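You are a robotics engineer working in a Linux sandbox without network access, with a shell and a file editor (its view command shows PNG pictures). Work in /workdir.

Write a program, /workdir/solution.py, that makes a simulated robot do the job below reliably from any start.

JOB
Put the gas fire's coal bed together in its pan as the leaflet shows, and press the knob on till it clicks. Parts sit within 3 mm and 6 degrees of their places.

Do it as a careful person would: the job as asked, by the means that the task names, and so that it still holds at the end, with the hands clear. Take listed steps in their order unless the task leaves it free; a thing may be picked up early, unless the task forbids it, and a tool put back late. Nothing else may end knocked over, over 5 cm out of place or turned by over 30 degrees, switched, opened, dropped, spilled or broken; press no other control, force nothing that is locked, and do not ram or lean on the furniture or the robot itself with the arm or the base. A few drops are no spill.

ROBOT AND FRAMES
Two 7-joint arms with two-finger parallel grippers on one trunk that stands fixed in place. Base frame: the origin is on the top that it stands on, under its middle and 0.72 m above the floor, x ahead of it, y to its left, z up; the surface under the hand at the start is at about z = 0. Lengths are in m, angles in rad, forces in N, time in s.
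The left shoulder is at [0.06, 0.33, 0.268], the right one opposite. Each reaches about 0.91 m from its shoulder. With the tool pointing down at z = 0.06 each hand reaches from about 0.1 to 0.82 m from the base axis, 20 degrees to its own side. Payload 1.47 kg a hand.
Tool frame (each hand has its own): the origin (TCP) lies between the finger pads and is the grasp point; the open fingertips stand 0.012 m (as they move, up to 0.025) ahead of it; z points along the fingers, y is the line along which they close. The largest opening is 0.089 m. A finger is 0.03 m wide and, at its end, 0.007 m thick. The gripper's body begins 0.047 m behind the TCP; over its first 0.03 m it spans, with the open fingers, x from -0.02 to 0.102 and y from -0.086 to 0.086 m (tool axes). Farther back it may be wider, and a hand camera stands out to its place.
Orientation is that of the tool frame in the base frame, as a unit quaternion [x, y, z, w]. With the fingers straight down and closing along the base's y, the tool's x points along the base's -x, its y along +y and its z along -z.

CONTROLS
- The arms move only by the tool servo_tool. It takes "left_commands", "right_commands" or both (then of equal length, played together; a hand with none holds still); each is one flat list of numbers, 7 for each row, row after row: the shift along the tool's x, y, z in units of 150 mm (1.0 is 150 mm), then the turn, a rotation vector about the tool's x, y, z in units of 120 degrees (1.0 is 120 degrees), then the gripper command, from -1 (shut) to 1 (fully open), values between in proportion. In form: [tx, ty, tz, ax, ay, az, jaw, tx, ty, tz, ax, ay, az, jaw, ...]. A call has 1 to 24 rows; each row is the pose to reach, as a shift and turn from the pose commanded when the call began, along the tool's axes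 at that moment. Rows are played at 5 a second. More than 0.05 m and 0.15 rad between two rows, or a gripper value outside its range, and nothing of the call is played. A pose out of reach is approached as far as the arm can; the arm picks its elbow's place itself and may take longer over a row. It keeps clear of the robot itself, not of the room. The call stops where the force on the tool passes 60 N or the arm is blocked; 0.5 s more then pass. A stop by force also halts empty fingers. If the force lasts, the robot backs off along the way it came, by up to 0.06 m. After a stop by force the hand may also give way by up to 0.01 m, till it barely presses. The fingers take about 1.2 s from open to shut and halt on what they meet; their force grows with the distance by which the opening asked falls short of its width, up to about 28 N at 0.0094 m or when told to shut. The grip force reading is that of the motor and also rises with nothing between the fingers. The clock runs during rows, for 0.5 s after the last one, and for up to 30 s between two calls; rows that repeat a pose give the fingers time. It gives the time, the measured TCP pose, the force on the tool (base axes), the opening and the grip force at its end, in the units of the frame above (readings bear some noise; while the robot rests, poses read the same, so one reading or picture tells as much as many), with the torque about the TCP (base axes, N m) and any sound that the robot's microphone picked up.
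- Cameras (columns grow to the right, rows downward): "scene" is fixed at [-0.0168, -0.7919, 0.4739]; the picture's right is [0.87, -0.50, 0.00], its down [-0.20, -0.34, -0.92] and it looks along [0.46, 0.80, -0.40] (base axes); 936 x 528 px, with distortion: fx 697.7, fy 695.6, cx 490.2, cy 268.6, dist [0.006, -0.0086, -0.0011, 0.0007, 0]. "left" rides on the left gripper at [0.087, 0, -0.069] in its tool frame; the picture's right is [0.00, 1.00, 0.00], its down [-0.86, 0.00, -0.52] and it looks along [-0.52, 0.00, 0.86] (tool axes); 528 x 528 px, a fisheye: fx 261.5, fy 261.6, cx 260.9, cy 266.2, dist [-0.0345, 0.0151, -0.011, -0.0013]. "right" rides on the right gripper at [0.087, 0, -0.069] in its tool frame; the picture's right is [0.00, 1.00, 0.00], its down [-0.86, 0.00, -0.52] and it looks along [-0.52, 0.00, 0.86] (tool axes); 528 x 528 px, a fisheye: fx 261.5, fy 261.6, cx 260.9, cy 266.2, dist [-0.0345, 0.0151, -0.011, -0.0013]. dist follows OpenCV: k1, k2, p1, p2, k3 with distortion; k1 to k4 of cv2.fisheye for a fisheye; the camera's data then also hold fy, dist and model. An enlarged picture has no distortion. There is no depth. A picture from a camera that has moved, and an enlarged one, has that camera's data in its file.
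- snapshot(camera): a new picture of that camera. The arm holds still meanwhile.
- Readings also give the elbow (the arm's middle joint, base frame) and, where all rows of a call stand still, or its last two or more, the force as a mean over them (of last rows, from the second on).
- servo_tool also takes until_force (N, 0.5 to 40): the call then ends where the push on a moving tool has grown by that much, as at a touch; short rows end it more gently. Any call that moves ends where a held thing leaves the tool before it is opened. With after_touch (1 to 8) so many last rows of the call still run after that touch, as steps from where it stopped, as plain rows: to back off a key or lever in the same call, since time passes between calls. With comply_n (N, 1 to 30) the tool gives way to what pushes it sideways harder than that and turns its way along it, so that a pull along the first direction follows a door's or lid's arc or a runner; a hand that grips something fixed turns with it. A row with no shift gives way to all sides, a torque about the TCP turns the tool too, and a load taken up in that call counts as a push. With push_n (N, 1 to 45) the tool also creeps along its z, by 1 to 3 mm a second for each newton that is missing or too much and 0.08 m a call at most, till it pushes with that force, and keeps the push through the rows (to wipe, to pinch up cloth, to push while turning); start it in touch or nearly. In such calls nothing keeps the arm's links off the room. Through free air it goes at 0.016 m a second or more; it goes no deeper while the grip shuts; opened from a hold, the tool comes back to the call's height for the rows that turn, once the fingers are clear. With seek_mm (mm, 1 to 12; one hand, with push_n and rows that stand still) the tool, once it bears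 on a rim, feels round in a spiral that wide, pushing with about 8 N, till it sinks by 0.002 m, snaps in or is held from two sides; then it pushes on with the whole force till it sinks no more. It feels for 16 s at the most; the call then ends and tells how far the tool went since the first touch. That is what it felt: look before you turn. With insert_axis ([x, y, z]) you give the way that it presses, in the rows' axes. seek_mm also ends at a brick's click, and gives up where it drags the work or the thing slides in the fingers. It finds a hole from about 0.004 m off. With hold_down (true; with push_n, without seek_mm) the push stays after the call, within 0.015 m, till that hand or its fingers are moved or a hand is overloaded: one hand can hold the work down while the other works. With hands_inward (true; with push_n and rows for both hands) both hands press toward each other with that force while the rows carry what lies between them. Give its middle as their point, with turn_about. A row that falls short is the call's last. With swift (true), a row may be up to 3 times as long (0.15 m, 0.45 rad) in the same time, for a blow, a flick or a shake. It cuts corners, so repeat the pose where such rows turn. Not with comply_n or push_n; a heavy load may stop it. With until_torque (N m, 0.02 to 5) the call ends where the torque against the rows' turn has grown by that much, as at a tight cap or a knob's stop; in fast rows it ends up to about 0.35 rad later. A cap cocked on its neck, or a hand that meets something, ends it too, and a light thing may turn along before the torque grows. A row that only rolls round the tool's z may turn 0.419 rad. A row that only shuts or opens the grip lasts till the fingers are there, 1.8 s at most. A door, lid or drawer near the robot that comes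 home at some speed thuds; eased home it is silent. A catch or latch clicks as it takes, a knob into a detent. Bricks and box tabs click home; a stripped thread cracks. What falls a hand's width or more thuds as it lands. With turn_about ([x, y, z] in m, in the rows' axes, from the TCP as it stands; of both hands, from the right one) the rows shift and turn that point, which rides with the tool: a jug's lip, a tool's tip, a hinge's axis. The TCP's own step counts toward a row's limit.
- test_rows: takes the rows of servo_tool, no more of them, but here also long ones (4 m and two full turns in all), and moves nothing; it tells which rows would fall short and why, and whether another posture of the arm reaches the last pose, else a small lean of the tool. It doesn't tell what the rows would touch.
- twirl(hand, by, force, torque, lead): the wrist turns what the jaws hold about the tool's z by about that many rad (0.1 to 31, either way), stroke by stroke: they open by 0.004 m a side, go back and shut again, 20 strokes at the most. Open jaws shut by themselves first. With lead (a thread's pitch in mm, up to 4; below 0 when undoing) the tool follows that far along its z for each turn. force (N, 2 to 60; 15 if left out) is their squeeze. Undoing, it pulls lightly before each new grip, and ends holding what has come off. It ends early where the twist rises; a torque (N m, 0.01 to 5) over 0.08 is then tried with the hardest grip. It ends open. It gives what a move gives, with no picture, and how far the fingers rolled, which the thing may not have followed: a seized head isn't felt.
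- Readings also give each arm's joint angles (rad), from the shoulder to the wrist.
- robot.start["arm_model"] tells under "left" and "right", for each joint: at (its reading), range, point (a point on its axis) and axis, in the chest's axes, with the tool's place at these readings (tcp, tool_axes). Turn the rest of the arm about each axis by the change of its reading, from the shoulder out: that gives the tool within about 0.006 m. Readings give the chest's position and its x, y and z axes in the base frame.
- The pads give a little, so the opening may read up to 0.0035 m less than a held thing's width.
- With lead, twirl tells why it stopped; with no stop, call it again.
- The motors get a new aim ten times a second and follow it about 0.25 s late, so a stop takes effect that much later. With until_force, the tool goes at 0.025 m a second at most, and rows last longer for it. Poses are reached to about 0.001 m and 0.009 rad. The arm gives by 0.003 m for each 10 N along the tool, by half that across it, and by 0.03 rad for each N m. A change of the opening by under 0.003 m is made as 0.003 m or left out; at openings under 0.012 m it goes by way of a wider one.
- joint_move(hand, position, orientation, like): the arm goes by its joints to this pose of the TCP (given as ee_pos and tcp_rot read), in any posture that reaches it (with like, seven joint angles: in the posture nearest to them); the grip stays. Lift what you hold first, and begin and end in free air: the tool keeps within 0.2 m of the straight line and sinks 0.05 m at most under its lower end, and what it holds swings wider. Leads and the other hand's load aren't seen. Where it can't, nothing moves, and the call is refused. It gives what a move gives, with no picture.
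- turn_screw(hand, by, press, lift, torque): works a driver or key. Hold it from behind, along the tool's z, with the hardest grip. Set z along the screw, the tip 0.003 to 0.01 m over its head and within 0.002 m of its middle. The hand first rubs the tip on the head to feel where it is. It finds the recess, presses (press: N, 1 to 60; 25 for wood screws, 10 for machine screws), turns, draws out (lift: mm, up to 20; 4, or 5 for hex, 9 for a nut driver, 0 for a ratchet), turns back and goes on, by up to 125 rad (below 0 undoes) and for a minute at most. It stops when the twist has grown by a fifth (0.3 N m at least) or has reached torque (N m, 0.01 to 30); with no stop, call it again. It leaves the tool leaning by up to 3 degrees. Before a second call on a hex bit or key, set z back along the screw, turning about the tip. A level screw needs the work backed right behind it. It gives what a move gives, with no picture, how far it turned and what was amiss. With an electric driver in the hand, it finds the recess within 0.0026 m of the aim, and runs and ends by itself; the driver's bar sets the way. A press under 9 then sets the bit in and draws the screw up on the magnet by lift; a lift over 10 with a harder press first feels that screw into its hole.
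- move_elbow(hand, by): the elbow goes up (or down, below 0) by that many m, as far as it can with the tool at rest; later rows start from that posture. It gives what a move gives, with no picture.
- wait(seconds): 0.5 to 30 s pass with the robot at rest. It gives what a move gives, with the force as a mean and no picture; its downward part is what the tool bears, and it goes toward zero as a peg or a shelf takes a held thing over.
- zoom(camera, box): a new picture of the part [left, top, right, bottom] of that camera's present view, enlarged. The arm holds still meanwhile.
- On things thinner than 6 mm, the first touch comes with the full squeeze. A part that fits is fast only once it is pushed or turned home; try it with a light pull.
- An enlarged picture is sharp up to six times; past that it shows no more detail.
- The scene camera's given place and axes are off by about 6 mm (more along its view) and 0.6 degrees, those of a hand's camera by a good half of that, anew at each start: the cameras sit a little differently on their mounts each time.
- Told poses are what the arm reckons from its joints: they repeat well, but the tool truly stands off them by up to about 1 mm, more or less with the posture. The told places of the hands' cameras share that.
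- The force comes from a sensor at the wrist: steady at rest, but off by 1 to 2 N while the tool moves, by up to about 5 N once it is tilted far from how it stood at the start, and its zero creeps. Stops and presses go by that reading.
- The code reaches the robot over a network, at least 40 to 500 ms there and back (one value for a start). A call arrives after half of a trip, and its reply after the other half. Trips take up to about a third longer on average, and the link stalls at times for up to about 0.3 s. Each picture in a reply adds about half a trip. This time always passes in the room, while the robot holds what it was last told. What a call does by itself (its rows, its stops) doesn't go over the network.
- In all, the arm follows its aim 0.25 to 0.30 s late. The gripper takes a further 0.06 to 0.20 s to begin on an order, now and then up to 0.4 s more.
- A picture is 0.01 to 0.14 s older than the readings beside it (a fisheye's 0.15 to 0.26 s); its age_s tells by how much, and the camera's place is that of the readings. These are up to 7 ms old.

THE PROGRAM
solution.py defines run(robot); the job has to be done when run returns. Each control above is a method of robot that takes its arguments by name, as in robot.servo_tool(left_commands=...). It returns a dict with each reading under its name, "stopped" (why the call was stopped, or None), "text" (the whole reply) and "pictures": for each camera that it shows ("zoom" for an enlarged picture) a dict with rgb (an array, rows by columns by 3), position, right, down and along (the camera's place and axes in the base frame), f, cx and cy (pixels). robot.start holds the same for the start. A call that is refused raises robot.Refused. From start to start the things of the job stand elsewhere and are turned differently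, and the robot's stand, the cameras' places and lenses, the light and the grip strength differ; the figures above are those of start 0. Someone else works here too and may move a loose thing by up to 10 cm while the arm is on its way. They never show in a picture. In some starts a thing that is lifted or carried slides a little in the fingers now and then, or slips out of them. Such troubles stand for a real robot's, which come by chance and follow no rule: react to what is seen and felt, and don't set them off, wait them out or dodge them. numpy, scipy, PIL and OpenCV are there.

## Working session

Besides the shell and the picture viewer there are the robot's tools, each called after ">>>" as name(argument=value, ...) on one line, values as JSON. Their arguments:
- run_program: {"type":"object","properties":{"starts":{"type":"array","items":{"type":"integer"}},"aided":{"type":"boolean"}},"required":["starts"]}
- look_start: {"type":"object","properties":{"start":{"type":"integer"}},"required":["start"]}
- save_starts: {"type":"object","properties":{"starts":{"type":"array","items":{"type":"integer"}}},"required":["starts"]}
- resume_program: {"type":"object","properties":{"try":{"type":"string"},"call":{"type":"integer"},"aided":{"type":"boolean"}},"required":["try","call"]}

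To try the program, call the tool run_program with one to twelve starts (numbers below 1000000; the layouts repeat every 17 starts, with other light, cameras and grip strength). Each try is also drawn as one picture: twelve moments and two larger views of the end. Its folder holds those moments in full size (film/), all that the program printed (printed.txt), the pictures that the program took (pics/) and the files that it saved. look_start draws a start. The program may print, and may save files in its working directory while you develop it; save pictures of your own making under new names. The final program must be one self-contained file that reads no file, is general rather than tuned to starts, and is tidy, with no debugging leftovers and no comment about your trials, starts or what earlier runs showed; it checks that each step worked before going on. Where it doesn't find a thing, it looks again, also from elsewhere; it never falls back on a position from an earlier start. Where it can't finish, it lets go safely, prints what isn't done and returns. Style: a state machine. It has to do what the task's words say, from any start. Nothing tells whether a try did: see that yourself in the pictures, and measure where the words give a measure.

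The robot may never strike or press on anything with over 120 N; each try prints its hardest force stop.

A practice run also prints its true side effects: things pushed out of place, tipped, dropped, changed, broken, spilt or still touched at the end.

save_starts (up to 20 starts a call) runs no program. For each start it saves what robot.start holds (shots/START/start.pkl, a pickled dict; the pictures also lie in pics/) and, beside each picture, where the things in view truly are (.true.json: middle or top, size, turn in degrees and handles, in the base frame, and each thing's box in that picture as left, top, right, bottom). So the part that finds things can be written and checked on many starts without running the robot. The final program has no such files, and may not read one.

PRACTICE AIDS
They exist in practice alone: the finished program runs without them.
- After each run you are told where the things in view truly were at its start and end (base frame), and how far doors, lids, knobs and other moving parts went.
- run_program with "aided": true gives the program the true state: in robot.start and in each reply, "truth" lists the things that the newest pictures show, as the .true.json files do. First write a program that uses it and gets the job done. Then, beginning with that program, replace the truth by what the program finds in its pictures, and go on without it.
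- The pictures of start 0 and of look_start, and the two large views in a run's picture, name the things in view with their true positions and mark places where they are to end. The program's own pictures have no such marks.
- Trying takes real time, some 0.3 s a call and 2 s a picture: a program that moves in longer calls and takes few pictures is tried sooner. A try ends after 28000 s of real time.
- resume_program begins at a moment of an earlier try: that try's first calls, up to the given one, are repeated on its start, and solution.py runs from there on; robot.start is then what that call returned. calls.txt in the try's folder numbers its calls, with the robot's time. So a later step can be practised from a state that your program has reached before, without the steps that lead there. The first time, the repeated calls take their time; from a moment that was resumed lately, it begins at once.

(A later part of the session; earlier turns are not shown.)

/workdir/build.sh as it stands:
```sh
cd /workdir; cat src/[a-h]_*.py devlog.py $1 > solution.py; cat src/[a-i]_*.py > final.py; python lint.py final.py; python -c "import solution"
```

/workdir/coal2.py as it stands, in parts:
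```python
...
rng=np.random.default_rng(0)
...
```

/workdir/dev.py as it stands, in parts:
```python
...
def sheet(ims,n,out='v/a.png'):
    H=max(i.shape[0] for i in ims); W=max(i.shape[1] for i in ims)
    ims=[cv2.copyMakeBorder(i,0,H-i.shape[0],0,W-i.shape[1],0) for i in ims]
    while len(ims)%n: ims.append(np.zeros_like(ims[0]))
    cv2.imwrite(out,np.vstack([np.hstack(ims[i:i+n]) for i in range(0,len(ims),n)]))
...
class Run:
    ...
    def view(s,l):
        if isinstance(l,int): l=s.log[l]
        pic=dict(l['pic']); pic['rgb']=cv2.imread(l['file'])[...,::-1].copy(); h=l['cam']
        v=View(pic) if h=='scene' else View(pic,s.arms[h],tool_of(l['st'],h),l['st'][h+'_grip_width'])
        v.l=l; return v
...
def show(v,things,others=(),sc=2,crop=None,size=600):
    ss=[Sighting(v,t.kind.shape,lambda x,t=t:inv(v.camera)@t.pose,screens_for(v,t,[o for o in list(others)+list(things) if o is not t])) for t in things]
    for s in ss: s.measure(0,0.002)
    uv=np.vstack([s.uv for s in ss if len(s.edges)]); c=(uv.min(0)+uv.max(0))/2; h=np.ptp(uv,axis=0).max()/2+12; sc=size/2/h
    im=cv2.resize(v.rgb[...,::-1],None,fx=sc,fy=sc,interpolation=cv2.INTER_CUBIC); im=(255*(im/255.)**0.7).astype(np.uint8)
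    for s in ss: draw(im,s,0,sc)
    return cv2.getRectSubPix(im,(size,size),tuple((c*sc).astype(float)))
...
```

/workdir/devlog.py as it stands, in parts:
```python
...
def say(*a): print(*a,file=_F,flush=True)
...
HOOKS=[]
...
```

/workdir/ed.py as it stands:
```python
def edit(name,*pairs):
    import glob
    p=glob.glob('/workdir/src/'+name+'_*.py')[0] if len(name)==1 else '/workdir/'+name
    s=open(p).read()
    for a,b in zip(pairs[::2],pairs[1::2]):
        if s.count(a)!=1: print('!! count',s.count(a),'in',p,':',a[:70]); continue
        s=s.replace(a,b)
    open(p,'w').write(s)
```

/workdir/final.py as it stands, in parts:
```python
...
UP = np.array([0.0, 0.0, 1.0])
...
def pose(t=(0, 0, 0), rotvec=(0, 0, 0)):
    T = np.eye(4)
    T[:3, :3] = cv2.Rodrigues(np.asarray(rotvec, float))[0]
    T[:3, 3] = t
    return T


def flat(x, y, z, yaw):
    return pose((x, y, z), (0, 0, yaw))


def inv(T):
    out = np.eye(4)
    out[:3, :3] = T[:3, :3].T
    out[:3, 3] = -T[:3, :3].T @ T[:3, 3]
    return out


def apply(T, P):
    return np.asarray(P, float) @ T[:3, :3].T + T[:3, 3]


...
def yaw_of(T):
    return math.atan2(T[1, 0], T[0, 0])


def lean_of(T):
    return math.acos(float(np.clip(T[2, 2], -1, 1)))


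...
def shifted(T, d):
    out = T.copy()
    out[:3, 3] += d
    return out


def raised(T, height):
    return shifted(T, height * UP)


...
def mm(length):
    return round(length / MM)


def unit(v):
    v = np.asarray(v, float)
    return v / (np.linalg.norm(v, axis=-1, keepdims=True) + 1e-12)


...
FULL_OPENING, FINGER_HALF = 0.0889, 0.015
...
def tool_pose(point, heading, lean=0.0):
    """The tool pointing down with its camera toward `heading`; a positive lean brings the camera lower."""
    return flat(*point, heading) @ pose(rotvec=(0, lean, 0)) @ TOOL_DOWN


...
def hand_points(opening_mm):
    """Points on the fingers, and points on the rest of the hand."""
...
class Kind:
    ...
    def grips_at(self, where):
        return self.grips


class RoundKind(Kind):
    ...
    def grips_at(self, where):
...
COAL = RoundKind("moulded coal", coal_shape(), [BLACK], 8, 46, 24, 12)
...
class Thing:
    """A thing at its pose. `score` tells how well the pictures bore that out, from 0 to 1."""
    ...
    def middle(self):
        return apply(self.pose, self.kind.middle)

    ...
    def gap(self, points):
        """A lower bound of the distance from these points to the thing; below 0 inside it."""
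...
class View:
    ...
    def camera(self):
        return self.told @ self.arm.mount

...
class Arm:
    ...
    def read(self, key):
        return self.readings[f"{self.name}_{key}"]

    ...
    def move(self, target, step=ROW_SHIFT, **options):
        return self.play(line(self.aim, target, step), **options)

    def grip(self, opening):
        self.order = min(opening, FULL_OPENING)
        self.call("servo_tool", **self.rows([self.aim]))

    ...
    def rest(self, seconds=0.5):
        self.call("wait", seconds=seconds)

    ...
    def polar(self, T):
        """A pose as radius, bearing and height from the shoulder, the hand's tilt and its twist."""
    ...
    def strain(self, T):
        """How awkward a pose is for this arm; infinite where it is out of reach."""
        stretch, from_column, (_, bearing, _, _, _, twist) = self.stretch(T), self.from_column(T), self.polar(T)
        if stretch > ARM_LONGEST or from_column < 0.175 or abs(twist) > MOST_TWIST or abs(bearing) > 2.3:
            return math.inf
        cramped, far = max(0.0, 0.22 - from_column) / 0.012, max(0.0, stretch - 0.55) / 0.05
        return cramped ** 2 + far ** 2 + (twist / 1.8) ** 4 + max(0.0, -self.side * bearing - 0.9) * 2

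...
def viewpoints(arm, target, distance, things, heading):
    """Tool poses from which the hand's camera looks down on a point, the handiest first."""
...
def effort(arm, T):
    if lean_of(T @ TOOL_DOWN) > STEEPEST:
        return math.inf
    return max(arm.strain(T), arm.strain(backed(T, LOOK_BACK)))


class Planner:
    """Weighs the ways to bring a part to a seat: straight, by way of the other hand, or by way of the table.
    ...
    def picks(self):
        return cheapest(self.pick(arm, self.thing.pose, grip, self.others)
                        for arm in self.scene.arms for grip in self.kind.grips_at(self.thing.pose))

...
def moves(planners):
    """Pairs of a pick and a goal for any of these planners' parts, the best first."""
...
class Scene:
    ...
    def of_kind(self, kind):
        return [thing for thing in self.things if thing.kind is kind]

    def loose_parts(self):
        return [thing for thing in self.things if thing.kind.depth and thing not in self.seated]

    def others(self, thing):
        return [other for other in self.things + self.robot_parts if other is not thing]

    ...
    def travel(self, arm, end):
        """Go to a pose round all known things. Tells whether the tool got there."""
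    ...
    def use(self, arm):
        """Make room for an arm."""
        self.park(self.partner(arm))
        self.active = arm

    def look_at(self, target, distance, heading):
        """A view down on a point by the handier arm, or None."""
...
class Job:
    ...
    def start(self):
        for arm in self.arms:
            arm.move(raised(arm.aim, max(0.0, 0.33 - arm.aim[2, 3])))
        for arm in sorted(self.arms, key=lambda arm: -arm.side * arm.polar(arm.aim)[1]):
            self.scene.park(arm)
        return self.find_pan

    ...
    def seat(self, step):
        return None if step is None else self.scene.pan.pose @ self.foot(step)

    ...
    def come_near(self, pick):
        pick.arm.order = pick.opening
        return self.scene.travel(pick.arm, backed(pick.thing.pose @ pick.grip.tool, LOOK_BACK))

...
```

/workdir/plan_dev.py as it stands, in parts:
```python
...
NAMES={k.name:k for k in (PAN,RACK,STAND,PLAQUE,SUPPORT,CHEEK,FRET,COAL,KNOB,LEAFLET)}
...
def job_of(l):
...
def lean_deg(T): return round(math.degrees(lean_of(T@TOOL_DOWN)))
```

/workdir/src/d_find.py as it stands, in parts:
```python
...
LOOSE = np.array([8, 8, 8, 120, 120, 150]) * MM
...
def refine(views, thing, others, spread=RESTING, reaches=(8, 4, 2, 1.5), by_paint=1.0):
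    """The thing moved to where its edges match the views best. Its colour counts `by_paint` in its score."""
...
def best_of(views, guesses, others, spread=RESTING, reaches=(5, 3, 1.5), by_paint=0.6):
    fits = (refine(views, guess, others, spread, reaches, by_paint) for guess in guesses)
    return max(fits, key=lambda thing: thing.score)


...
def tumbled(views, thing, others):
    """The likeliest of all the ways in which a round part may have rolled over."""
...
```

```bash
cd /workdir && cat > t34.py <<'E'
from plan_dev import *
import sys,collections
def why(d,kindname=None):
    R=Run(d); job,sc,cur=job_of(R.log[-1])
    kind=NAMES[open(R.d+'/dev.txt').read().split('no way to take the ')[1].split(' to its')[0]]
    for k in [t for t in sc.loose_parts() if t.kind is kind]:
        P=Planner(sc,k,job.seat(len(sc.seated))); out=[]; why=collections.Counter()
        for arm in sc.arms:
            for g in kind.grips_at(k.pose):
                T=k.pose@g.tool
                if effort(arm,T)==math.inf: why['reach']+=1; continue
                f,b=(apply(T,p) for p in hand_points(mm(min(g.width+0.008,FULL_OPENING))))
                if b[:,2].min()<sc.table+0.008 or f[:,2].min()<sc.table+0.001: out.append((-1+f[:,2].min()-sc.table,'table',arm.name,lean_deg(T),g.width)); continue
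                pts=np.vstack([f,b]); pts=np.vstack([pts+s for s in [0.025*UP]+[-x*T[:3,2] for x in (0,.02,.045,.07)]])
                out.append((*min((o.gap(pts),o.kind.name) for o in P.others),arm.name,lean_deg(T),g.width))
        print(d,kind.name,k.middle.round(3),round(math.degrees(lean_of(k.pose))),'picks',len(P.picks),dict(why),[(round(float(o[0]),4),*o[1:]) for o in sorted(out,reverse=True)[:5]])
        print('   moves',[(p.arm.name,round(p.cost,1),g.way,round(g.cost,1)) for p,g in itertools.islice(moves([P]),3)],'near',sorted((round(float(o.gap(k.surface)),3),o.kind.name) for o in P.others)[:2])
for d in sys.argv[1:]: why(d)
E
python t34.py 025_start131 025_start144 025_start146 025_start141 025_start128
```

```text
025_start131 moulded coal [0.382 0.306 0.078] 0 picks 142 {'reach': 142} [(0.0055, 'coal support', 'left', 0, 0.046), (0.0055, 'coal support', 'left', 0, 0.046), (0.0055, 'coal support', 'left', 0, 0.046), (0.0055, 'coal support', 'left', 0, 0.046), (0.0055, 'coal support', 'left', 0, 0.046)]
   moves [('left', np.float64(2.7), 'seat', np.float64(5.3)), ('left', np.float64(2.7), 'seat', np.float64(5.3)), ('left', np.float64(2.9), 'seat', np.float64(5.2))] near [(-0.008, 'coal support'), (0.017, 'moulded coal')]
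025_start131 moulded coal [0.455 0.3   0.012] 12 picks 0 {'reach': 143} [(-0.0016, 'burner pan', 'left', 15, 0.046), (-0.0036, 'leaflet', 'left', 15, 0.046), (-0.0038, 'moulded coal', 'left', 15, 0.046), (-0.0043, 'leaflet', 'left', 0, 0.046), (-0.0045, 'side cheek', 'right', 15, 0.046)]
   moves [] near [(0.005, 'leaflet'), (0.008, 'burner pan')]
025_start144 moulded coal [0.493 0.006 0.031] 48 picks 0 {'reach': 73} [(0.0009, 'leaflet', 'left', 15, 0.046), (-0.0009, 'burner pan', 'right', 15, 0.046), (-0.0009, 'burner pan', 'left', 15, 0.046), (-0.0014, 'side cheek', 'left', 0, 0.046), (-0.002, 'side cheek', 'right', 0, 0.046)]
   moves [] near [(-0.002, 'burner pan'), (0.002, 'leaflet')]
025_start146 moulded coal [0.435 0.314 0.077] 0 picks 118 {'reach': 151} [(0.0042, 'coal support', 'left', 0, 0.046), (0.0042, 'coal support', 'left', 0, 0.046), (0.0042, 'coal support', 'left', 0, 0.046), (0.0042, 'coal support', 'left', 0, 0.046), (0.0042, 'coal support', 'left', 0, 0.046)]
   moves [('left', np.float64(3.6), 'seat', np.float64(3.6)), ('left', np.float64(3.6), 'seat', np.float64(3.7)), ('left', np.float64(3.6), 'seat', np.float64(3.7))] near [(-0.009, 'coal support'), (0.018, 'moulded coal')]
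025_start146 moulded coal [0.494 0.16  0.013] 78 picks 0 {'reach': 91} [(0.0003, 'burner pan', 'right', 0, 0.046), (-0.0013, 'burner pan', 'right', 0, 0.046), (-0.0013, 'burner pan', 'left', 0, 0.046), (-0.0019, 'burner pan', 'right', 15, 0.046), (-0.0034, 'burner pan', 'left', 15, 0.046)]
   moves [] near [(-0.003, 'burner pan'), (0.005, 'leaflet')]
025_start141 side cheek [ 0.441 -0.045  0.057] 0 picks 50 {'reach': 50} [(0.012, 'coal support', 'right', 15, 0.014), (0.012, 'coal support', 'right', 15, 0.014), (0.012, 'coal support', 'left', 15, 0.014), (0.012, 'coal support', 'left', 15, 0.014), (0.012, 'coal support', 'right', 25, 0.014)]
   moves [('right', np.float64(2.6), 'seat', np.float64(0.5)), ('left', np.float64(2.6), 'seat', np.float64(0.6)), ('right', np.float64(4.2), 'seat', np.float64(0.5))] near [(-0.016, 'burner pan'), (0.016, 'burner plaque')]
025_start141 side cheek [ 0.286 -0.318  0.015] 69 picks 0 {'reach': 100} [(-1.0019, 'table', 'left', 21, 0.069), (-1.0019, 'table', 'left', 21, 0.069), (-1.0024, 'table', 'left', 21, 0.056), (-1.0024, 'table', 'left', 21, 0.056)]
   moves [] near [(0.003, 'burner pan'), (0.039, 'fret stand')]
025_start128 side cheek [0.272 0.41  0.064] 0 picks 7 {'reach': 88} [(0.0121, 'coal support', 'left', 25, 0.014), (0.0121, 'coal support', 'left', 15, 0.014), (0.0121, 'coal support', 'left', 0, 0.014), (0.0063, 'coal support', 'right', 25, 0.014), (0.0062, 'coal support', 'left', 25, 0.014)]
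   moves [('left', np.float64(2.6), 'seat', np.float64(0.5)), ('left', np.float64(4.2), 'seat', np.float64(0.5)), ('left', np.float64(5.2), 'seat', np.float64(0.5))] near [(-0.016, 'burner pan'), (0.016, 'burner plaque')]
025_start128 side cheek [-0.027  0.083  0.031] 84 picks 4 {'reach': 96} [(0.0039, 'mast', 'right', 6, 0.056), (0.0039, 'mast', 'left', 6, 0.056), (0.0039, 'mast', 'right', 6, 0.056), (0.0039, 'mast', 'left', 6, 0.056), (-0.0077, 'mast', 'right', 6, 0.069)]
   moves [('right', np.float64(16.4), 'hand', np.float64(42.3)), ('right', np.float64(16.4), 'hand', np.float64(43.4)), ('right', np.float64(16.4), 'hand', np.float64(44.1))] near [(0.005, 'mast'), (0.086, 'cheek rack')]
```

```bash
cd /workdir && grep -H "closer \(moulded coal\|valve knob\)" runs/0{19,2}*/dev.txt | sed 's/runs.//; s/.dev.txt: *closer//; s/  */ /g' | awk '$4>0.5' | cut -c1-140; grep -H "sits True moulded coal 0.[456]" runs/0{19,2}*/dev.txt | sed 's/runs.//; s/.dev.txt: *sits True moulded coal//; s/  */ /g' | cut -c1-120
```

```text
019_start115 moulded coal 0.86 at [564. -15. 10.] lean 0 err [-0.2 -0.8 -0.9] tilt 0/0 dyaw -1 call 103
019_start115 moulded coal 0.90 at [544. 63. 10.] lean 0 err [-0.8 -0.7 -0.9] tilt 0/0 dyaw -1 call 112
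019_start118 moulded coal 0.93 at [500. -6. 11.] lean 0 err [-1.2 1.7 -1.5] tilt 0/0 dyaw 0 call 149
019_start118 moulded coal 0.88 at [496. 60. 11.] lean 0 err [-1. 1.7 -1.5] tilt 0/0 dyaw -0 call 158
019_start118 moulded coal 0.93 at [505. -96. 11.] lean 0 err [-0.6 1.8 -1.5] tilt 0/0 dyaw -0 call 166
019_start118 valve knob 0.86 at [216. 304. 1.] lean 0 err [-0.9 -2.3 -0.5] tilt 0/0 dyaw -37 call 176
019_start120 moulded coal 0.90 at [464. -89. 12.] lean 0 err [-0.2 0.7 -1.2] tilt 0/0 dyaw -1 call 128
019_start120 moulded coal 0.93 at [ 473. -184. 12.] lean 0 err [-0.8 -0. -1.2] tilt 0/0 dyaw -0 call 136
019_start124 moulded coal 0.82 at [ 484. -534. 11.] lean 0 err [-0.1 0.4 -1.1] tilt 0/0 dyaw -1 call 137
019_start124 moulded coal 0.92 at [ 465. -432. 11.] lean 0 err [-0.3 0.4 -1.1] tilt 0/0 dyaw -1 call 145
020_start115 moulded coal 0.91 at [544. 63. 10.] lean 0 err [-0.7 -0.4 -0.9] tilt 0/0 dyaw -0 call 113
020_start115 moulded coal 0.91 at [ 537. -112. 10.] lean 0 err [ 0.1 -0.4 -0.9] tilt 0/0 dyaw -1 call 121
020_start128 moulded coal 0.93 at [543. -74. 18.] lean 0 err [ 0.6 -0. -1.4] tilt 0/0 dyaw -1 call 146
020_start129 moulded coal 0.97 at [ 498. -197. 11.] lean 0 err [ 0.5 0.2 -0.6] tilt 0/0 dyaw -1 call 150
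020_start129 moulded coal 0.91 at [540. 39. 11.] lean 0 err [ 0.5 0.5 -0.6] tilt 0/0 dyaw -1 call 159
020_start129 moulded coal 0.97 at [590. -67. 11.] lean 0 err [ 0.4 -0.3 -0.6] tilt 0/0 dyaw -0 call 168
020_start129 valve knob 0.92 at [174. 390. 1.] lean 0 err [ 0.8 0.8 -0.6] tilt 0/0 dyaw 28 call 180
020_start130 moulded coal 0.93 at [ 505. -244. 11.] lean 0 err [-0.1 -0.9 -1. ] tilt 0/0 dyaw -0 call 201
020_start131 moulded coal 0.86 at [ 482. -124. 10.] lean 0 err [-0.6 -0.7 -1.6] tilt 0/0 dyaw -1 call 161
020_start131 moulded coal 0.89 at [437. -45. 10.] lean 0 err [ 0.2 -1. -1.6] tilt 0/0 dyaw -1 call 170
020_start133 moulded coal 0.91 at [ 522. -199. 19.] lean 0 err [-0.5 -0.1 -0.6] tilt 0/0 dyaw -0 call 132
020_start133 moulded coal 0.90 at [ 566. -329. 19.] lean 0 err [-0.4 0.3 -0.6] tilt 0/0 dyaw -0 call 140
020_start134 moulded coal 0.94 at [ 477. -109. 16.] lean 0 err [-0.5 -0.1 -0.5] tilt 0/0 dyaw -0 call 154
020_start134 moulded coal 0.88 at [ 575. -160. 16.] lean 0 err [-0.5 -0.5 -0.5] tilt 0/0 dyaw 0 call 162
020_start135 moulded coal 0.95 at [506. -97. 12.] lean 0 err [ 0.3 0.7 -1.4] tilt 0/0 dyaw -1 call 95
020_start136 moulded coal 0.87 at [ 612. -206. 20.] lean 0 err [ 0.4 -0.3 -0.6] tilt 0/0 dyaw -1 call 174
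020_start138 moulded coal 0.86 at [ 552. -107. 12.] lean 0 err [-0.1 0. -1.3] tilt 0/0 dyaw 0 call 111
020_start138 moulded coal 0.96 at [ 598. -179. 12.] lean 0 err [ 0.4 -0.5 -1.3] tilt 0/0 dyaw -0 call 348
020_start139 moulded coal 0.90 at [ 517. -320. 16.] lean 0 err [ 0. -0.2 -0.2] tilt 0/0 dyaw 0 call 135
020_start139 moulded coal 0.90 at [ 480. -138. 16.] lean 0 err [-0.6 -0.3 -0.2] tilt 0/0 dyaw -1 call 145
025_start128 moulded coal 0.91 at [589. 11. 17.] lean 0 err [ 0.5 0.1 -1.5] tilt 0/0 dyaw -1 call 180
025_start131 moulded coal 0.87 at [ 481. -124. 10.] lean 0 err [-0.7 -0.7 -1.5] tilt 0/0 dyaw -1 call 112
025_start131 moulded coal 0.90 at [473. 27. 10.] lean 0 err [-0.5 -0. -1.5] tilt 0/0 dyaw -1 call 120
025_start131 moulded coal 0.91 at [437. -45. 10.] lean 0 err [-0.1 -0.9 -1.5] tilt 0/0 dyaw -1 call 129
025_start131 valve knob 0.81 at [103. 409. 0.] lean 0 err [-0.1 -0.5 -1.5] tilt 0/0 dyaw 21 call 143
025_start131 moulded coal 0.70 at [466. 181. 12.] lean 10 err [-1.1 0.4 0.3] tilt 10/66 dyaw 1 call 1596
025_start131 moulded coal 0.55 at [455. 300. 12.] lean 12 err [-1.2 -0.8 0.4] tilt 12/66 dyaw 73 call 1674
025_start131 moulded coal 0.66 at [226. -20. 9.] lean 65 err [ 0. -0.6 -1.9] tilt 65/72 dyaw 7 call 1863
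025_start140 moulded coal 0.91 at [ 596. -105. 16.] lean 0 err [-0. 0.7 -1.1] tilt 0/0 dyaw -0 call 135
025_start140 moulded coal 0.74 at [561. -77. 18.] lean 45 err [-0.2 0.4 0.2] tilt 45/53 dyaw -6 call 651
025_start141 moulded coal 0.90 at [ 536. -374. 11.] lean 0 err [-0.4 0.3 -0.5] tilt 0/0 dyaw -0 call 135
025_start141 moulded coal 0.93 at [ 484. -534. 11.] lean 0 err [-0.3 -0.2 -0.5] tilt 0/0 dyaw -1 call 144
025_start142 moulded coal 0.89 at [ 456. -177. 13.] lean 0 err [ 0.8 -0.1 -1.4] tilt 0/0 dyaw -1 call 132
025_start142 moulded coal 0.94 at [ 463. -274. 13.] lean 0 err [ 1. 0.4 -1.4] tilt 0/0 dyaw -0 call 141
025_start142 moulded coal 0.87 at [ 535. -179. 13.] lean 0 err [ 0.2 0.9 -1.4] tilt 0/0 dyaw -1 call 149
025_start142 valve knob 0.85 at [133. 162. 4.] lean 0 err [-1.1 0.8 -0.4] tilt 0/0 dyaw -166 call 159
025_start143 moulded coal 0.90 at [ 459. -228. 19.] lean 0 err [-0.4 -0.9 -1.6] tilt 0/0 dyaw -1 call 134
025_start143 moulded coal 0.81 at [ 543. -256. 19.] lean 0 err [-0.6 -0.4 -1.6] tilt 0/0 dyaw -1 call 142
025_start143 moulded coal 0.63 at [303. -78. 77.] lean 3 err [-0.8 -0.1 7.4] tilt 3/128 dyaw -176 call 593
025_start143 moulded coal 0.61 at [388. -56. 89.] lean 0 err [ 1.1 -0.7 -1.8] tilt 0/129 dyaw 105 call 666
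025_start143 valve knob 0.94 at [215. 123. 9.] lean 0 err [-0.4 -0.3 -1.6] tilt 0/0 dyaw -158 call 749
025_start144 moulded coal 0.94 at [ 472. -108. 16.] lean 0 err [ 0.1 -0.8 -1.1] tilt 0/0 dyaw -1 call 130
025_start144 moulded coal 0.92 at [ 554. -309. 16.] lean 0 err [-0.1 -0.9 -1.1] tilt 0/0 dyaw -1 call 140
025_start144 moulded coal 0.93 at [ 471. -181. 16.] lean 0 err [ 0.2 -0.6 -1.1] tilt 0/0 dyaw -1 call 150
025_start144 moulded coal 0.74 at [493. 6. 31.] lean 48 err [-2.2 0.4 6.6] tilt 48/89 dyaw 121 call 611
025_start146 moulded coal 0.86 at [589. -67. 11.] lean 0 err [-0. 0.1 -1.3] tilt 0/0 dyaw 1 call 151
025_start146 moulded coal 0.94 at [ 635. -115. 11.] lean 0 err [-0.1 0.7 -1.3] tilt 0/0 dyaw -0 call 357
025_start146 moulded coal 0.65 at [497. 160. 18.] lean 77 err [ 0.4 -0.8 7.2] tilt 77/75 dyaw -86 call 404
025_start146 moulded coal 0.67 at [497. 160. 19.] lean 78 err [ 0.6 -1.1 8.3] tilt 78/75 dyaw -77 call 426
019_start124 0.65 [ 0. -1.3 0.2] 0.0 deg err [-0.1 0.8 -0.1] tilt 0/0 dyaw -1
019_start124 0.60 [-0.5 -1.4 0.4] 0.0 deg err [-0.1 0.8 0.1] tilt 0/0 dyaw -0
020_start128 0.65 [-0.2 0.5 1.3] 0.0 deg err [-0.6 -0.1 -0.7] tilt 0/0 dyaw -1
020_start128 0.67 [ 1.3 -1. -0.8] 0.0 deg err [ 0.6 -0.3 0.8] tilt 0/0 dyaw 1
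020_start131 0.67 [ 1. -0.7 0.7] 0.0 deg err [-0.4 -0.5 -0.1] tilt 0/0 dyaw 1
020_start134 0.65 [-1. -1.4 1.3] 0.0 deg err [-1.4 0. 0.3] tilt 0/0 dyaw 0
020_start134 0.66 [ 0.1 -1.2 0.7] 0.0 deg err [-0.7 -0.2 0.2] tilt 0/0 dyaw -0
020_start136 0.69 [ 1.2 -0.1 -1.1] 0.0 deg err [-0. -0.2 0.5] tilt 0/0 dyaw -2
020_start137 0.63 [ 0.4 -0.9 0.9] 0.0 deg err [-0.3 -0.8 0.6] tilt 0/0 dyaw -1
020_start137 0.57 [-1.1 0.5 -0.1] 0.0 deg err [-0.4 -0.2 0.3] tilt 0/0 dyaw -2
020_start137 0.64 [-0.9 0.1 -0.4] 0.0 deg err [-0.6 -1. 1.9] tilt 0/0 dyaw -0
020_start137 0.65 [ 0.2 1.2 -0.9] 0.0 deg err [ 0. -1.5 0.5] tilt 0/0 dyaw -1
020_start137 0.62 [ 1.1 1.3 -0.7] 0.0 deg err [ 0. -1.2 1.2] tilt 0/0 dyaw -2
025_start142 0.63 [ 0.1 -1.4 0.5] 0.0 deg err [-0.1 -0.8 -0.6] tilt 0/0 dyaw 0
025_start143 0.50 [ 0.1 0.7 -0.7] 0.0 deg err [-0.1 1.1 -3. ] tilt 0/136 dyaw -101
025_start143 0.48 [ 0.7 0.8 -0.3] 0.0 deg err [-0.3 0.5 -2.3] tilt 0/136 dyaw -101
025_start143 0.68 [ 0.9 1.2 -0.2] 0.0 deg err [-0.2 -0.7 0.5] tilt 0/0 dyaw -1
025_start143 0.54 [-0.1 0.6 -0.6] 0.0 deg err [-0.2 1. -2.9] tilt 0/136 dyaw -101
```

```bash
cd /workdir && cat > t35.py <<'E'
from plan_dev import *
CASES=[('025_start131',1596),('025_start131',1674),('025_start131',1863),('025_start140',651),('025_start143',593),('025_start144',611),('025_start146',426)]
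def case(d,n):
    R=Run(d); idx=[i for i,l in enumerate(R.log) if l['n']<=n][-3:]
    job,sc,cur=job_of(R.log[idx[-1]]); R.arms={a.name:a for a in job.arms}
    vs=[R.view(i) for i in idx]
    t=[t for v in vs for t in v.l['truth'] if t['name']=='moulded coal' and t['tilt']>5][0]
    if cur in sc.things and np.linalg.norm(cur.middle-t['centre'])<0.04: sc.things.remove(cur)
    return sc,vs,t
if __name__=='__main__':
    ims=[]
    for d,n in CASES:
        sc,vs,t=case(d,n); oth=sc.others(None)
        g=Thing(COAL,pose(np.array(t['centre'])-COAL.middle))
        best=best_of(vs,tumbled(vs,g,oth),oth,LOOSE,(8,4,2,1.5))
        print(d,n,'%.2f'%best.score,round(math.degrees(lean_of(best.pose))),t['tilt'],round(math.degrees(yaw_of(best.pose))),t['yaw'],list(t))
        if n in (1596,1863,651,426): ims+=[show(v,[best],oth,size=330) for v in vs]
    sheet(ims,6)
E
time python t35.py
```

```text
025_start131 1596 0.70 10 66 67 65.0 ['name', 'centre', 'size', 'yaw', 'tilt', 'foot_top_z']
025_start131 1674 0.66 55 66 -146 -142.0 ['name', 'centre', 'size', 'yaw', 'tilt', 'foot_top_z']
025_start131 1863 0.00 31 66 166 -142.0 ['name', 'centre', 'size', 'yaw', 'tilt', 'foot_top_z']Traceback (most recent call last):
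  File "/workdir/t35.py", line 17, in <module>
    if n in (1596,1863,651,426): ims+=[show(v,[best],oth,size=330) for v in vs]
                                       ~~~~^^^^^^^^^^^^^^^^^^^^^^^
  File "/workdir/dev.py", line 56, in show
    uv=np.vstack([s.uv for s in ss if len(s.edges)]); c=(uv.min(0)+uv.max(0))/2; h=np.ptp(uv,axis=0).max()/2+12; sc=size/2/h
    return _nx.concatenate(arrs, 0, dtype=dtype, casting=casting)
           ~~~~~~~~~~~~~~~^^^^^^^^^^^^^^^^^^^^^^^^^^^^^^^^^^^^^^^
ValueError: need at least one array to concatenate

real	0m17.180s
user	0m17.299s
sys	0m0.192s
```

```bash
cd /workdir && sed -i "s/t=\[t for v in vs for t in v.l\['truth'\] if t\['name'\]=='moulded coal' and t\['tilt'\]>5\]\[0\]/t=min([t for v in vs for t in v.l['truth'] if t['name']=='moulded coal' and t['tilt']>5],key=lambda t:np.linalg.norm(vs[-1].tool[:3,3]-t['centre']))/; s/,list(t))/)/" t35.py && time python t35.py
```

```text
025_start131 1596 0.70 10 66 67 65.0
025_start131 1674 0.66 55 66 -146 -142.0
025_start131 1863 0.66 71 72 130 130.0
025_start140 651 0.74 44 53 -68 -62.0
025_start143 593 0.75 128 128 -60 -62.0
025_start144 611 0.69 49 89 -164 -8.0
025_start146 426 0.69 57 75 -165 43.0
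real	0m49.860s
user	0m47.657s
sys	0m0.828s
```

View /workdir/v/a.png

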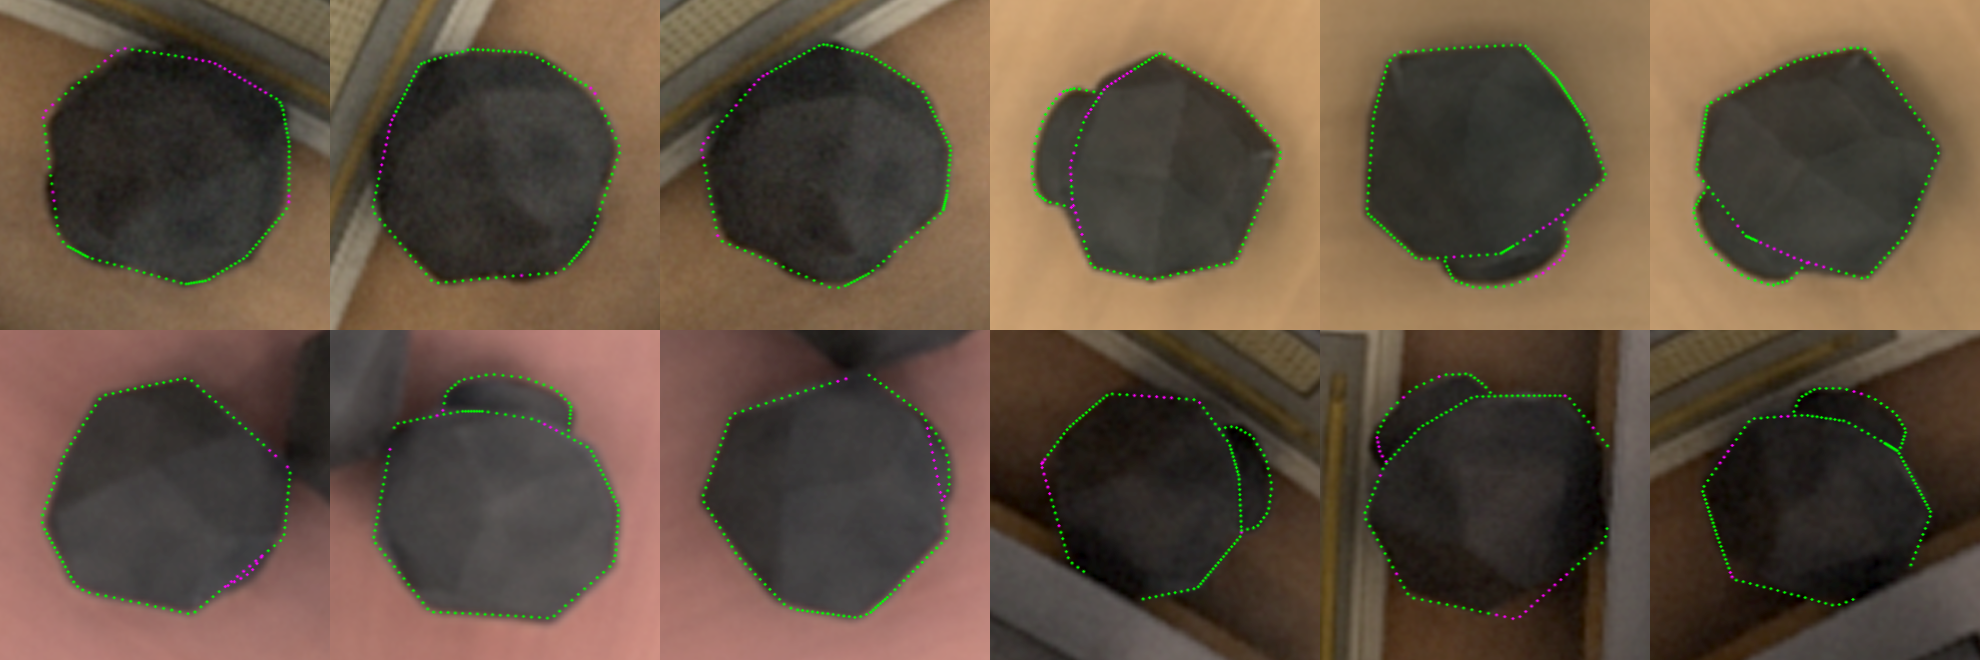

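```bash
cd /workdir && python - <<'E'
from ed import edit
edit('f','''def viewpoints(arm, target, distance, things, heading):
    """Tool poses from which the hand's camera looks down on a point, the handiest first."""''','''def viewpoints(arm, target, distance, things, heading, slant):
    """Tool poses from which the hand's camera looks down on a point, or at a slant, the handiest first."""''',
'''@ pose((-0.07, 0, -distance - farther))
        cost = arm.strain(T) + 3 * abs(lean) + 20''','''@ pose((0.015 if slant else -0.07, 0, -distance - farther))
        cost = arm.strain(T) + 3 * abs(lean - 0.3 * slant) + 20''')
edit('g','def look_at(self, target, distance, heading):','def look_at(self, target, distance, heading, slant=False):',
'self.others(None), heading)[:3]','self.others(None), heading, slant)[:3]',
'''def look_round(self, target, distance, turns):
        """Views on a point from several sides."""
        views = (self.look_at(target, distance, self.active.polar(pose(target))[1] + turn) for turn in turns)''',
'''def look_round(self, target, distance, turns, slant=False):
        """Views on a point from several sides."""
        views = (self.look_at(target, distance, self.active.polar(pose(target))[1] + turn, slant) for turn in turns)''')
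E
cat > exp_coal.py <<'E'

def _coal_exp(job,name,state):
    if name!="take_stock": return
    sc=job.scene; spy=job.robot; rng=np.random.default_rng([abs(int(x*1e4)) for x in spy.start["left_ee_pos"]])
    coal=min(sc.of_kind(COAL),key=lambda t:t.middle[0])
    for k in range(7):
        spy.tag="move"
        P=Planner(sc,coal,None)
        if not P.picks: say("nopick"); break
        p=P.picks[0]; arm=p.arm; sc.use(arm); job.pick=p
        if not job.come_near(p): break
        arm.move(coal.pose@p.grip.tool,0.01,until_force=10); arm.grip(0.0); arm.move(raised(arm.aim,0.08))
        spot=[s for s in P.spots if 0.3<np.linalg.norm(s[1:]-arm.shoulder[:2])<0.5][0][1:]
        tgt=np.r_[spot,sc.table+0.05]; b=arm.polar(pose(tgt))[1]
        arm.load,arm.gripped,arm.slide=coal,inv(p.grip.tool),np.zeros(6)
        sc.travel(arm,tool_pose(tgt,b+rng.uniform(-1.5,1.5),-rng.uniform(0.8,1.1))); arm.load=None
        arm.grip(0.088); arm.move(raised(arm.aim,0.06)); arm.rest(1.5)
        sc.look_at(tgt,0.2,b)
        t=min([t for t in spy.truth if t["name"]=="moulded coal"],key=lambda t:np.linalg.norm(tgt-t["centre"]))
        coal.pose=pose(np.array(t["centre"])-(0,0,0.021)); spy.tag="sample %d"%k
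        vs=sc.look_round(coal.middle,0.1,(1.0,-1.0))+sc.look_round(coal.middle,0.1,(-1.9,0.0,1.9),True)
        say("sample",k,t,len(vs),[round(math.degrees(math.acos(unit(v.camera[:3,3]-coal.middle)[2]))) for v in vs])
    return job.report
HOOKS.append(_coal_exp)
E
sh build.sh exp_coal.py; cat coal2.py | head -50
```

```text
exec(open('dev.py').read())
from scipy.optimize import least_squares
D=[d for d in pickle.load(open('coalsil.pkl','rb')) if d[0] not in (49,50,13,22,26,9)]
a=np.arange(90)*2*np.pi/90; dirs=np.c_[np.cos(a),np.sin(a)]
H=np.array([(d[5]@dirs.T).max(0)+0.5 for d in D])
rel=np.array([d[2] for d in D]); F=np.array([d[3][0] for d in D]); Cc=np.array([d[4] for d in D]); K=np.array([d[1] for d in D]); G=np.array([d[0]//4 for d in D])
sc=F/rel[:,2,3]*MM
rng=np.random.default_rng(0)
def res(x,n,jac=False):
    Vt=np.vstack([x[:3*n].reshape(n,3),ring(x[3*n],0.3)/MM])*MM
    cp=x[3*n+1:3*n+10].reshape(3,3); off=x[3*n+10:].reshape(-1,2)
    T=rel@np.array([flat(c[0]*MM,c[1]*MM,0,c[2]*0.02) for c in cp])[K]
    P=np.einsum('vij,nj->vni',T[:,:3,:3],Vt)+T[:,None,:3,3]
    uv=P[...,:2]/P[...,2:]*F[:,None,None]+Cc[:,None]
    h=(uv@dirs.T).max(1)
    r=(h-H)/sc[:,None]+off[G]@dirs.T
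    return np.r_[r.ravel(),cp.ravel()*3,off.ravel()*2]
n=44
i=np.arange(n)+.5; ph=np.arccos(1-2*i/n); th=np.pi*(1+5**.5)*i
V0=np.c_[22*np.sin(ph)*np.cos(th),22*np.sin(ph)*np.sin(th),25+17*np.cos(ph)]
x=np.r_[V0.ravel(),12,np.zeros(9+2*(G.max()+1))]
def solve(x,n,it=25):
    x0=x.copy()
    return least_squares(lambda x:np.r_[res(x,n),(x-x0)[:3*n]*0.1],x,max_nfev=it,loss='soft_l1',f_scale=0.4).x
x=solve(x,n); print(n,np.sqrt(np.mean(res(x,n)**2)))
while n>22:
    c=[np.sum(res(np.delete(x,[3*j,3*j+1,3*j+2]),n-1)**2) for j in range(n)]
    j=np.argmin(c); x=np.delete(x,[3*j,3*j+1,3*j+2]); n-=1
    x=solve(x,n,4); print(n,round(np.sqrt(np.mean(res(x,n)**2)),3),end='; ')
    pickle.dump((x,n),open(f'coal_{n}.pkl','wb'))
```

>>> run_program(starts=[137,140,143,144], aided=true)

```text
start 137: the program ran to its end; ended at 751 s after 409 calls; force stops 0; side effects: none; picture: runs/026_start137/film.png
truly, at the start (base frame, m): burner pan middle [0.394, 0.24, 0.021], turned -96.0 degrees; burner plaque middle [0.462, 0.488, 0.005], turned -4.0 degrees; coal support middle [0.416, 0.583, 0.017], turned -17.0 degrees; moulded coal middle [0.486, -0.014, 0.013], turned -101.0 degrees; moulded coal middle [0.464, -0.09, 0.013], turned -9.0 degrees; moulded coal middle [0.474, -0.184, 0.013], turned 65.0 degrees; side cheek middle [0.161, -0.084, 0.05], turned -122.0 degrees; side cheek middle [0.129, -0.135, 0.05], turned -122.0 degrees; brass fret middle [0.387, -0.089, 0.036], turned -100.0 degrees; valve knob middle [0.197, 0.348, 0.003], turned 150.0 degrees; fret stand middle [0.387, -0.089, 0.003], turned -100.0 degrees; gas fire leaflet middle [0.66, 0.131, 0.124], turned -100.0 degrees; cheek rack middle [0.145, -0.11, 0.003], turned -122.0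 degrees
truly, at the end (base frame, m): burner pan middle [0.394, 0.24, 0.021], turned -96.0 degrees; burner plaque middle [0.462, 0.488, 0.005], turned -4.0 degrees; coal support middle [0.416, 0.583, 0.017], turned -17.0 degrees; moulded coal middle [0.163, 0.126, 0.012], turned -111.0 degrees; moulded coal middle [0.47, -0.11, 0.013], turned 28.0 degrees; moulded coal middle [0.474, -0.184, 0.013], turned 65.0 degrees; side cheek middle [0.161, -0.084, 0.05], turned -122.0 degrees; side cheek middle [0.129, -0.135, 0.05], turned -122.0 degrees; brass fret middle [0.387, -0.089, 0.036], turned -100.0 degrees; valve knob middle [0.197, 0.348, 0.003], turned 150.0 degrees; cheek rack middle [0.145, -0.11, 0.003], turned -122.0 degrees; fret stand middle [0.387, -0.089, 0.003], turned -100.0 degrees
The coal bed is laid and the knob has clicked on.

start 140: the program ran to its end; ended at 749 s after 404 calls; force stops 0; side effects: none; picture: runs/026_start140/film.png
truly, at the start (base frame, m): burner pan middle [0.441, 0.219, 0.025], turned -98.0 degrees; burner plaque middle [0.335, 0.487, 0.009], turned -11.0 degrees; coal support middle [0.449, 0.573, 0.021], turned -23.0 degrees; moulded coal middle [0.46, -0.018, 0.017], turned -100.0 degrees; moulded coal middle [0.455, -0.082, 0.017], turned -8.0 degrees; moulded coal middle [0.596, -0.106, 0.017], turned 44.0 degrees; side cheek middle [0.172, -0.07, 0.054], turned -84.0 degrees; side cheek middle [0.178, -0.13, 0.054], turned -84.0 degrees; brass fret middle [0.371, -0.113, 0.041], turned -98.0 degrees; valve knob middle [0.264, 0.323, 0.007], turned 137.0 degrees; gas fire leaflet middle [0.661, 0.227, 0.129], turned -97.0 degrees; fret stand middle [0.371, -0.113, 0.007], turned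 -98.0 degrees
truly, at the end (base frame, m): burner pan middle [0.441, 0.219, 0.025], turned -98.0 degrees; burner plaque middle [0.335, 0.487, 0.009], turned -11.0 degrees; coal support middle [0.449, 0.573, 0.021], turned -23.0 degrees; moulded coal middle [0.46, -0.018, 0.017], turned -100.0 degrees; moulded coal middle [0.187, 0.056, 0.015], turned 10.0 degrees; moulded coal middle [0.596, -0.106, 0.017], turned 44.0 degrees; side cheek middle [0.173, -0.078, 0.054], turned -84.0 degrees; side cheek middle [0.178, -0.13, 0.054], turned -84.0 degrees; brass fret middle [0.371, -0.113, 0.041], turned -98.0 degrees; valve knob middle [0.264, 0.323, 0.007], turned 137.0 degrees; cheek rack middle [0.175, -0.1, 0.007], turned -84.0 degrees; fret stand middle [0.371, -0.113, 0.007], turned -98.0 degrees; cedar slat middle [0.225, -0.643, 0.073], turned -99.0 degrees; cedar slat middle [0.269, -0.65, 0.073], turned -99.0 degrees; cedar slat middle [0.313, -0.657, 0.073], turned -99.0 degrees; cedar slat middle [0.358, -0.663, 0.073], turned -99.0 degrees
The coal bed is laid and the knob has clicked on.

start 143: the program ran to its end; ended at 752 s after 370 calls; force stops 0; side effects: none; picture: runs/026_start143/film.png
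truly, at the start (base frame, m): burner pan middle [0.355, 0.042, 0.029], turned -96.0 degrees; burner plaque middle [0.344, 0.278, 0.013], turned -6.0 degrees; coal support middle [0.371, 0.398, 0.025], turned -4.0 degrees; moulded coal middle [0.459, -0.227, 0.021], turned -98.0 degrees; moulded coal middle [0.543, -0.255, 0.021], turned -61.0 degrees; moulded coal middle [0.47, -0.412, 0.021], turned 70.0 degrees; side cheek middle [0.188, -0.396, 0.058], turned -101.0 degrees; side cheek middle [0.176, -0.455, 0.058], turned -101.0 degrees; brass fret middle [0.357, -0.278, 0.044], turned -96.0 degrees; valve knob middle [0.169, 0.119, 0.011], turned 143.0 degrees; fret stand middle [0.357, -0.278, 0.011], turned -96.0 degrees; gas fire leaflet middle [0.605, 0.027, 0.132], turned -89.0 degrees; cheek rack middle [0.182, -0.426, 0.011], turned -101.0 degrees
truly, at the end (base frame, m): burner pan middle [0.355, 0.042, 0.029], turned -96.0 degrees; burner plaque middle [0.344, 0.278, 0.013], turned -6.0 degrees; coal support middle [0.371, 0.398, 0.025], turned -4.0 degrees; moulded coal middle [0.608, -0.251, 0.02], turned 134.0 degrees; moulded coal middle [0.459, -0.31, 0.019], turned -101.0 degrees; moulded coal middle [0.47, -0.412, 0.021], turned 70.0 degrees; side cheek middle [0.188, -0.396, 0.058], turned -101.0 degrees; side cheek middle [0.176, -0.455, 0.058], turned -101.0 degrees; brass fret middle [0.352, -0.277, 0.044], turned -96.0 degrees; valve knob middle [0.169, 0.119, 0.011], turned 143.0 degrees; fret stand middle [0.357, -0.278, 0.011], turned -96.0 degrees; gas fire leaflet middle [0.605, 0.027, 0.132], turned -89.0 degrees; cheek rack middle [0.182, -0.426, 0.011], turned -101.0 degrees; verandah post middle [0.475, 0.625, 0.079], turned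 -97.0 degrees; fretwork beam middle [0.42, 0.703, 0.03], turned -97.0 degrees; verandah post middle [0.484, 0.695, 0.079], turned -97.0 degrees
The coal bed is laid and the knob has clicked on.

start 144: the program ran to its end; ended at 759 s after 409 calls; force stops 0; side effects: none; picture: runs/026_start144/film.png
truly, at the start (base frame, m): burner pan middle [0.367, 0.107, 0.025], turned -79.0 degrees; burner plaque middle [0.328, 0.331, 0.009], turned 5.0 degrees; coal support middle [0.278, 0.42, 0.021], turned 23.0 degrees; moulded coal middle [0.472, -0.107, 0.017], turned -79.0 degrees; moulded coal middle [0.471, -0.18, 0.017], turned -14.0 degrees; moulded coal middle [0.554, -0.308, 0.017], turned 84.0 degrees; side cheek middle [0.237, -0.281, 0.054], turned -102.0 degrees; side cheek middle [0.225, -0.339, 0.054], turned -102.0 degrees; brass fret middle [0.393, -0.221, 0.04], turned -88.0 degrees; valve knob middle [0.096, 0.172, 0.007], turned 161.0 degrees; fret stand middle [0.393, -0.221, 0.007], turned -88.0 degrees; gas fire leaflet middle [0.595, 0.045, 0.128], turned -82.0 degrees; cheek rack middle [0.231, -0.31, 0.007], turned -102.0 degrees
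truly, at the end (base frame, m): burner pan middle [0.367, 0.107, 0.025], turned -79.0 degrees; burner plaque middle [0.328, 0.331, 0.009], turned 5.0 degrees; coal support middle [0.278, 0.42, 0.021], turned 23.0 degrees; moulded coal middle [0.475, -0.112, 0.017], turned -78.0 degrees; moulded coal middle [0.166, -0.087, 0.016], turned -14.0 degrees; moulded coal middle [0.554, -0.308, 0.017], turned 84.0 degrees; side cheek middle [0.237, -0.281, 0.054], turned -102.0 degrees; side cheek middle [0.225, -0.339, 0.054], turned -102.0 degrees; brass fret middle [0.393, -0.221, 0.04], turned -88.0 degrees; valve knob middle [0.096, 0.172, 0.007], turned 161.0 degrees; fret stand middle [0.393, -0.221, 0.007], turned -88.0 degrees; cheek rack middle [0.231, -0.31, 0.007], turned -102.0 degrees; cedar slat middle [0.397, -0.783, 0.072], turned -83.0 degrees; cedar slat middle [0.442, -0.777, 0.072], turned -83.0 degrees; gas fire leaflet middle [0.595, 0.045, 0.128], turned -82.0 degrees; cedar slat middle [0.487, -0.771, 0.072], turned -83.0 degrees
The coal bed is laid and the knob has clicked on.
```

```bash
cd /workdir && grep -h "^sample" runs/026*/dev.txt | sed "s/.*'yaw'/yaw/; s/'foot_top_z[^}]*}//" | tr '\n' ';' | cut -c1-1500; echo; cat > coal3.py <<'E'
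from plan_dev import *
def samples():
    out=[]
    for d in sorted(glob.glob('runs/026_*')):
        R=Run(d)
        for k in range(7):
            idx=[i for i,l in enumerate(R.log) if l['tag']=='sample %d'%k]
            if not idx: continue
            job,sc,cur=job_of(R.log[idx[-1]]); R.arms={a.name:a for a in job.arms}; vs=[R.view(i) for i in idx]
            t=min([t for v in vs for t in v.l['truth'] if t['name']=='moulded coal'],key=lambda t:np.linalg.norm(cur.middle-t['centre']))
            oth=[o for o in sc.others(cur) if o.kind is not COAL or np.linalg.norm(o.middle-cur.middle)>0.035]
            out.append((d,k,sc,vs,t,oth))
    return out
def with_truth(t):
    rs=[]
    for az in np.radians(range(0,360,10)):
        T=pose(rotvec=math.radians(t['tilt'])*np.array([math.cos(az),math.sin(az),0]))
        T=flat(0,0,0,math.radians(t['yaw'])-yaw_of(T))@T
        rs.append(Thing(COAL,shifted(T,np.array(t['centre'])-(0,0,0.001)-apply(T,(0,0,0.021)))))
    return rs
if __name__=='__main__':
    P=[]
    for d,k,sc,vs,t,oth in samples():
        fs=[refine(vs,g,oth,LOOSE*(0.3,0.3,0.3,0.3,0.3,0.3),(3,2,1.5),0) for g in with_truth(t)]
        b=max(fs,key=lambda f:f.score); P.append(b.pose)
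        print(k,t['tilt'],'%.2f'%b.score,round(math.degrees(lean_of(b.pose))),end=' | ')
    pickle.dump(P,open('coalposes.pkl','wb'))
E
time python coal3.py
```

```text
yaw: -101.0, 'tilt': 0,  5 [4, 5, 31, 30, 48];yaw: 23.0, 'tilt': 62,  5 [6, 6, 49, 49, 31];yaw: -53.0, 'tilt': 0,  5 [21, 5, 48, 48, 48];yaw: 0.0, 'tilt': 94,  5 [23, 23, 41, 49, 31];yaw: -124.0, 'tilt': 123,  5 [23, 5, 48, 49, 48];yaw: -48.0, 'tilt': 135,  5 [22, 4, 31, 47, 48];yaw: -111.0, 'tilt': 153,  5 [6, 6, 49, 48, 48];yaw: -64.0, 'tilt': 55,  5 [6, 6, 31, 31, 48];yaw: 142.0, 'tilt': 174,  5 [6, 6, 48, 48, 48];yaw: -132.0, 'tilt': 66,  5 [23, 23, 48, 48, 48];yaw: 124.0, 'tilt': 123,  5 [6, 6, 31, 48, 48];yaw: 29.0, 'tilt': 123,  5 [6, 6, 24, 31, 48];yaw: 77.0, 'tilt': 153,  5 [24, 7, 49, 49, 32];yaw: 10.0, 'tilt': 123,  5 [6, 6, 30, 48, 48];yaw: 164.0, 'tilt': 72,  5 [6, 6, 48, 48, 48];yaw: -115.0, 'tilt': 51,  5 [5, 5, 48, 48, 48];yaw: -37.0, 'tilt': 123,  5 [6, 6, 48, 48, 48];yaw: -61.0, 'tilt': 0,  5 [6, 6, 48, 14, 41];yaw: -91.0, 'tilt': 82,  5 [6, 5, 48, 48, 48];yaw: -162.0, 'tilt': 52,  5 [5, 5, 48, 48, 48];yaw: -101.0, 'tilt': 112,  5 [6, 6, 48, 48, 48];yaw: -79.0, 'tilt': 0,  5 [7, 7, 49, 31, 31];yaw: 154.0, 'tilt': 145,  5 [4, 5, 30, 30, 48];yaw: -74.0, 'tilt': 123,  5 [7, 7, 49, 49, 32];yaw: -176.0, 'tilt': 94,  5 [4, 4, 47, 48, 48];yaw: -174.0, 'tilt': 62,  5 [4, 4, 30, 48, 48];yaw: 164.0, 'tilt': 52,  5 [7, 7, 48, 48, 31];yaw: -14.0, 'tilt': 174,  5 [4, 4, 30, 47, 48];

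0 0 0.82 1 | 1 62 0.72 61 | 2 0 0.77 1 | 3 94 0.65 94 | 4 123 0.70 123 | 5 135 0.75 136 | 6 153 0.73 153 | 0 55 0.66 55 | 1 174 0.85 175 | 2 66 0.71 66 | 3 123 0.75 123 | 4 123 0.73 124 | 5 153 0.81 153 | 6 123 0.73 124 | 0 72 0.78 71 | 1 51 0.70 50 | 2 123 0.80 124 | 3 0 0.86 0 | 4 82 0.71 82 | 5 52 0.76 52 | 6 112 0.75 112 | 0 0 0.83 1 | 1 145 0.73 146 | 2 123 0.77 123 | 3 94 0.69 94 | 4 62 0.76 60 | 5 52 0.75 52 | 6 174 0.83 173 | 
real	0m43.171s
user	0m42.905s
sys	0m0.432s
```

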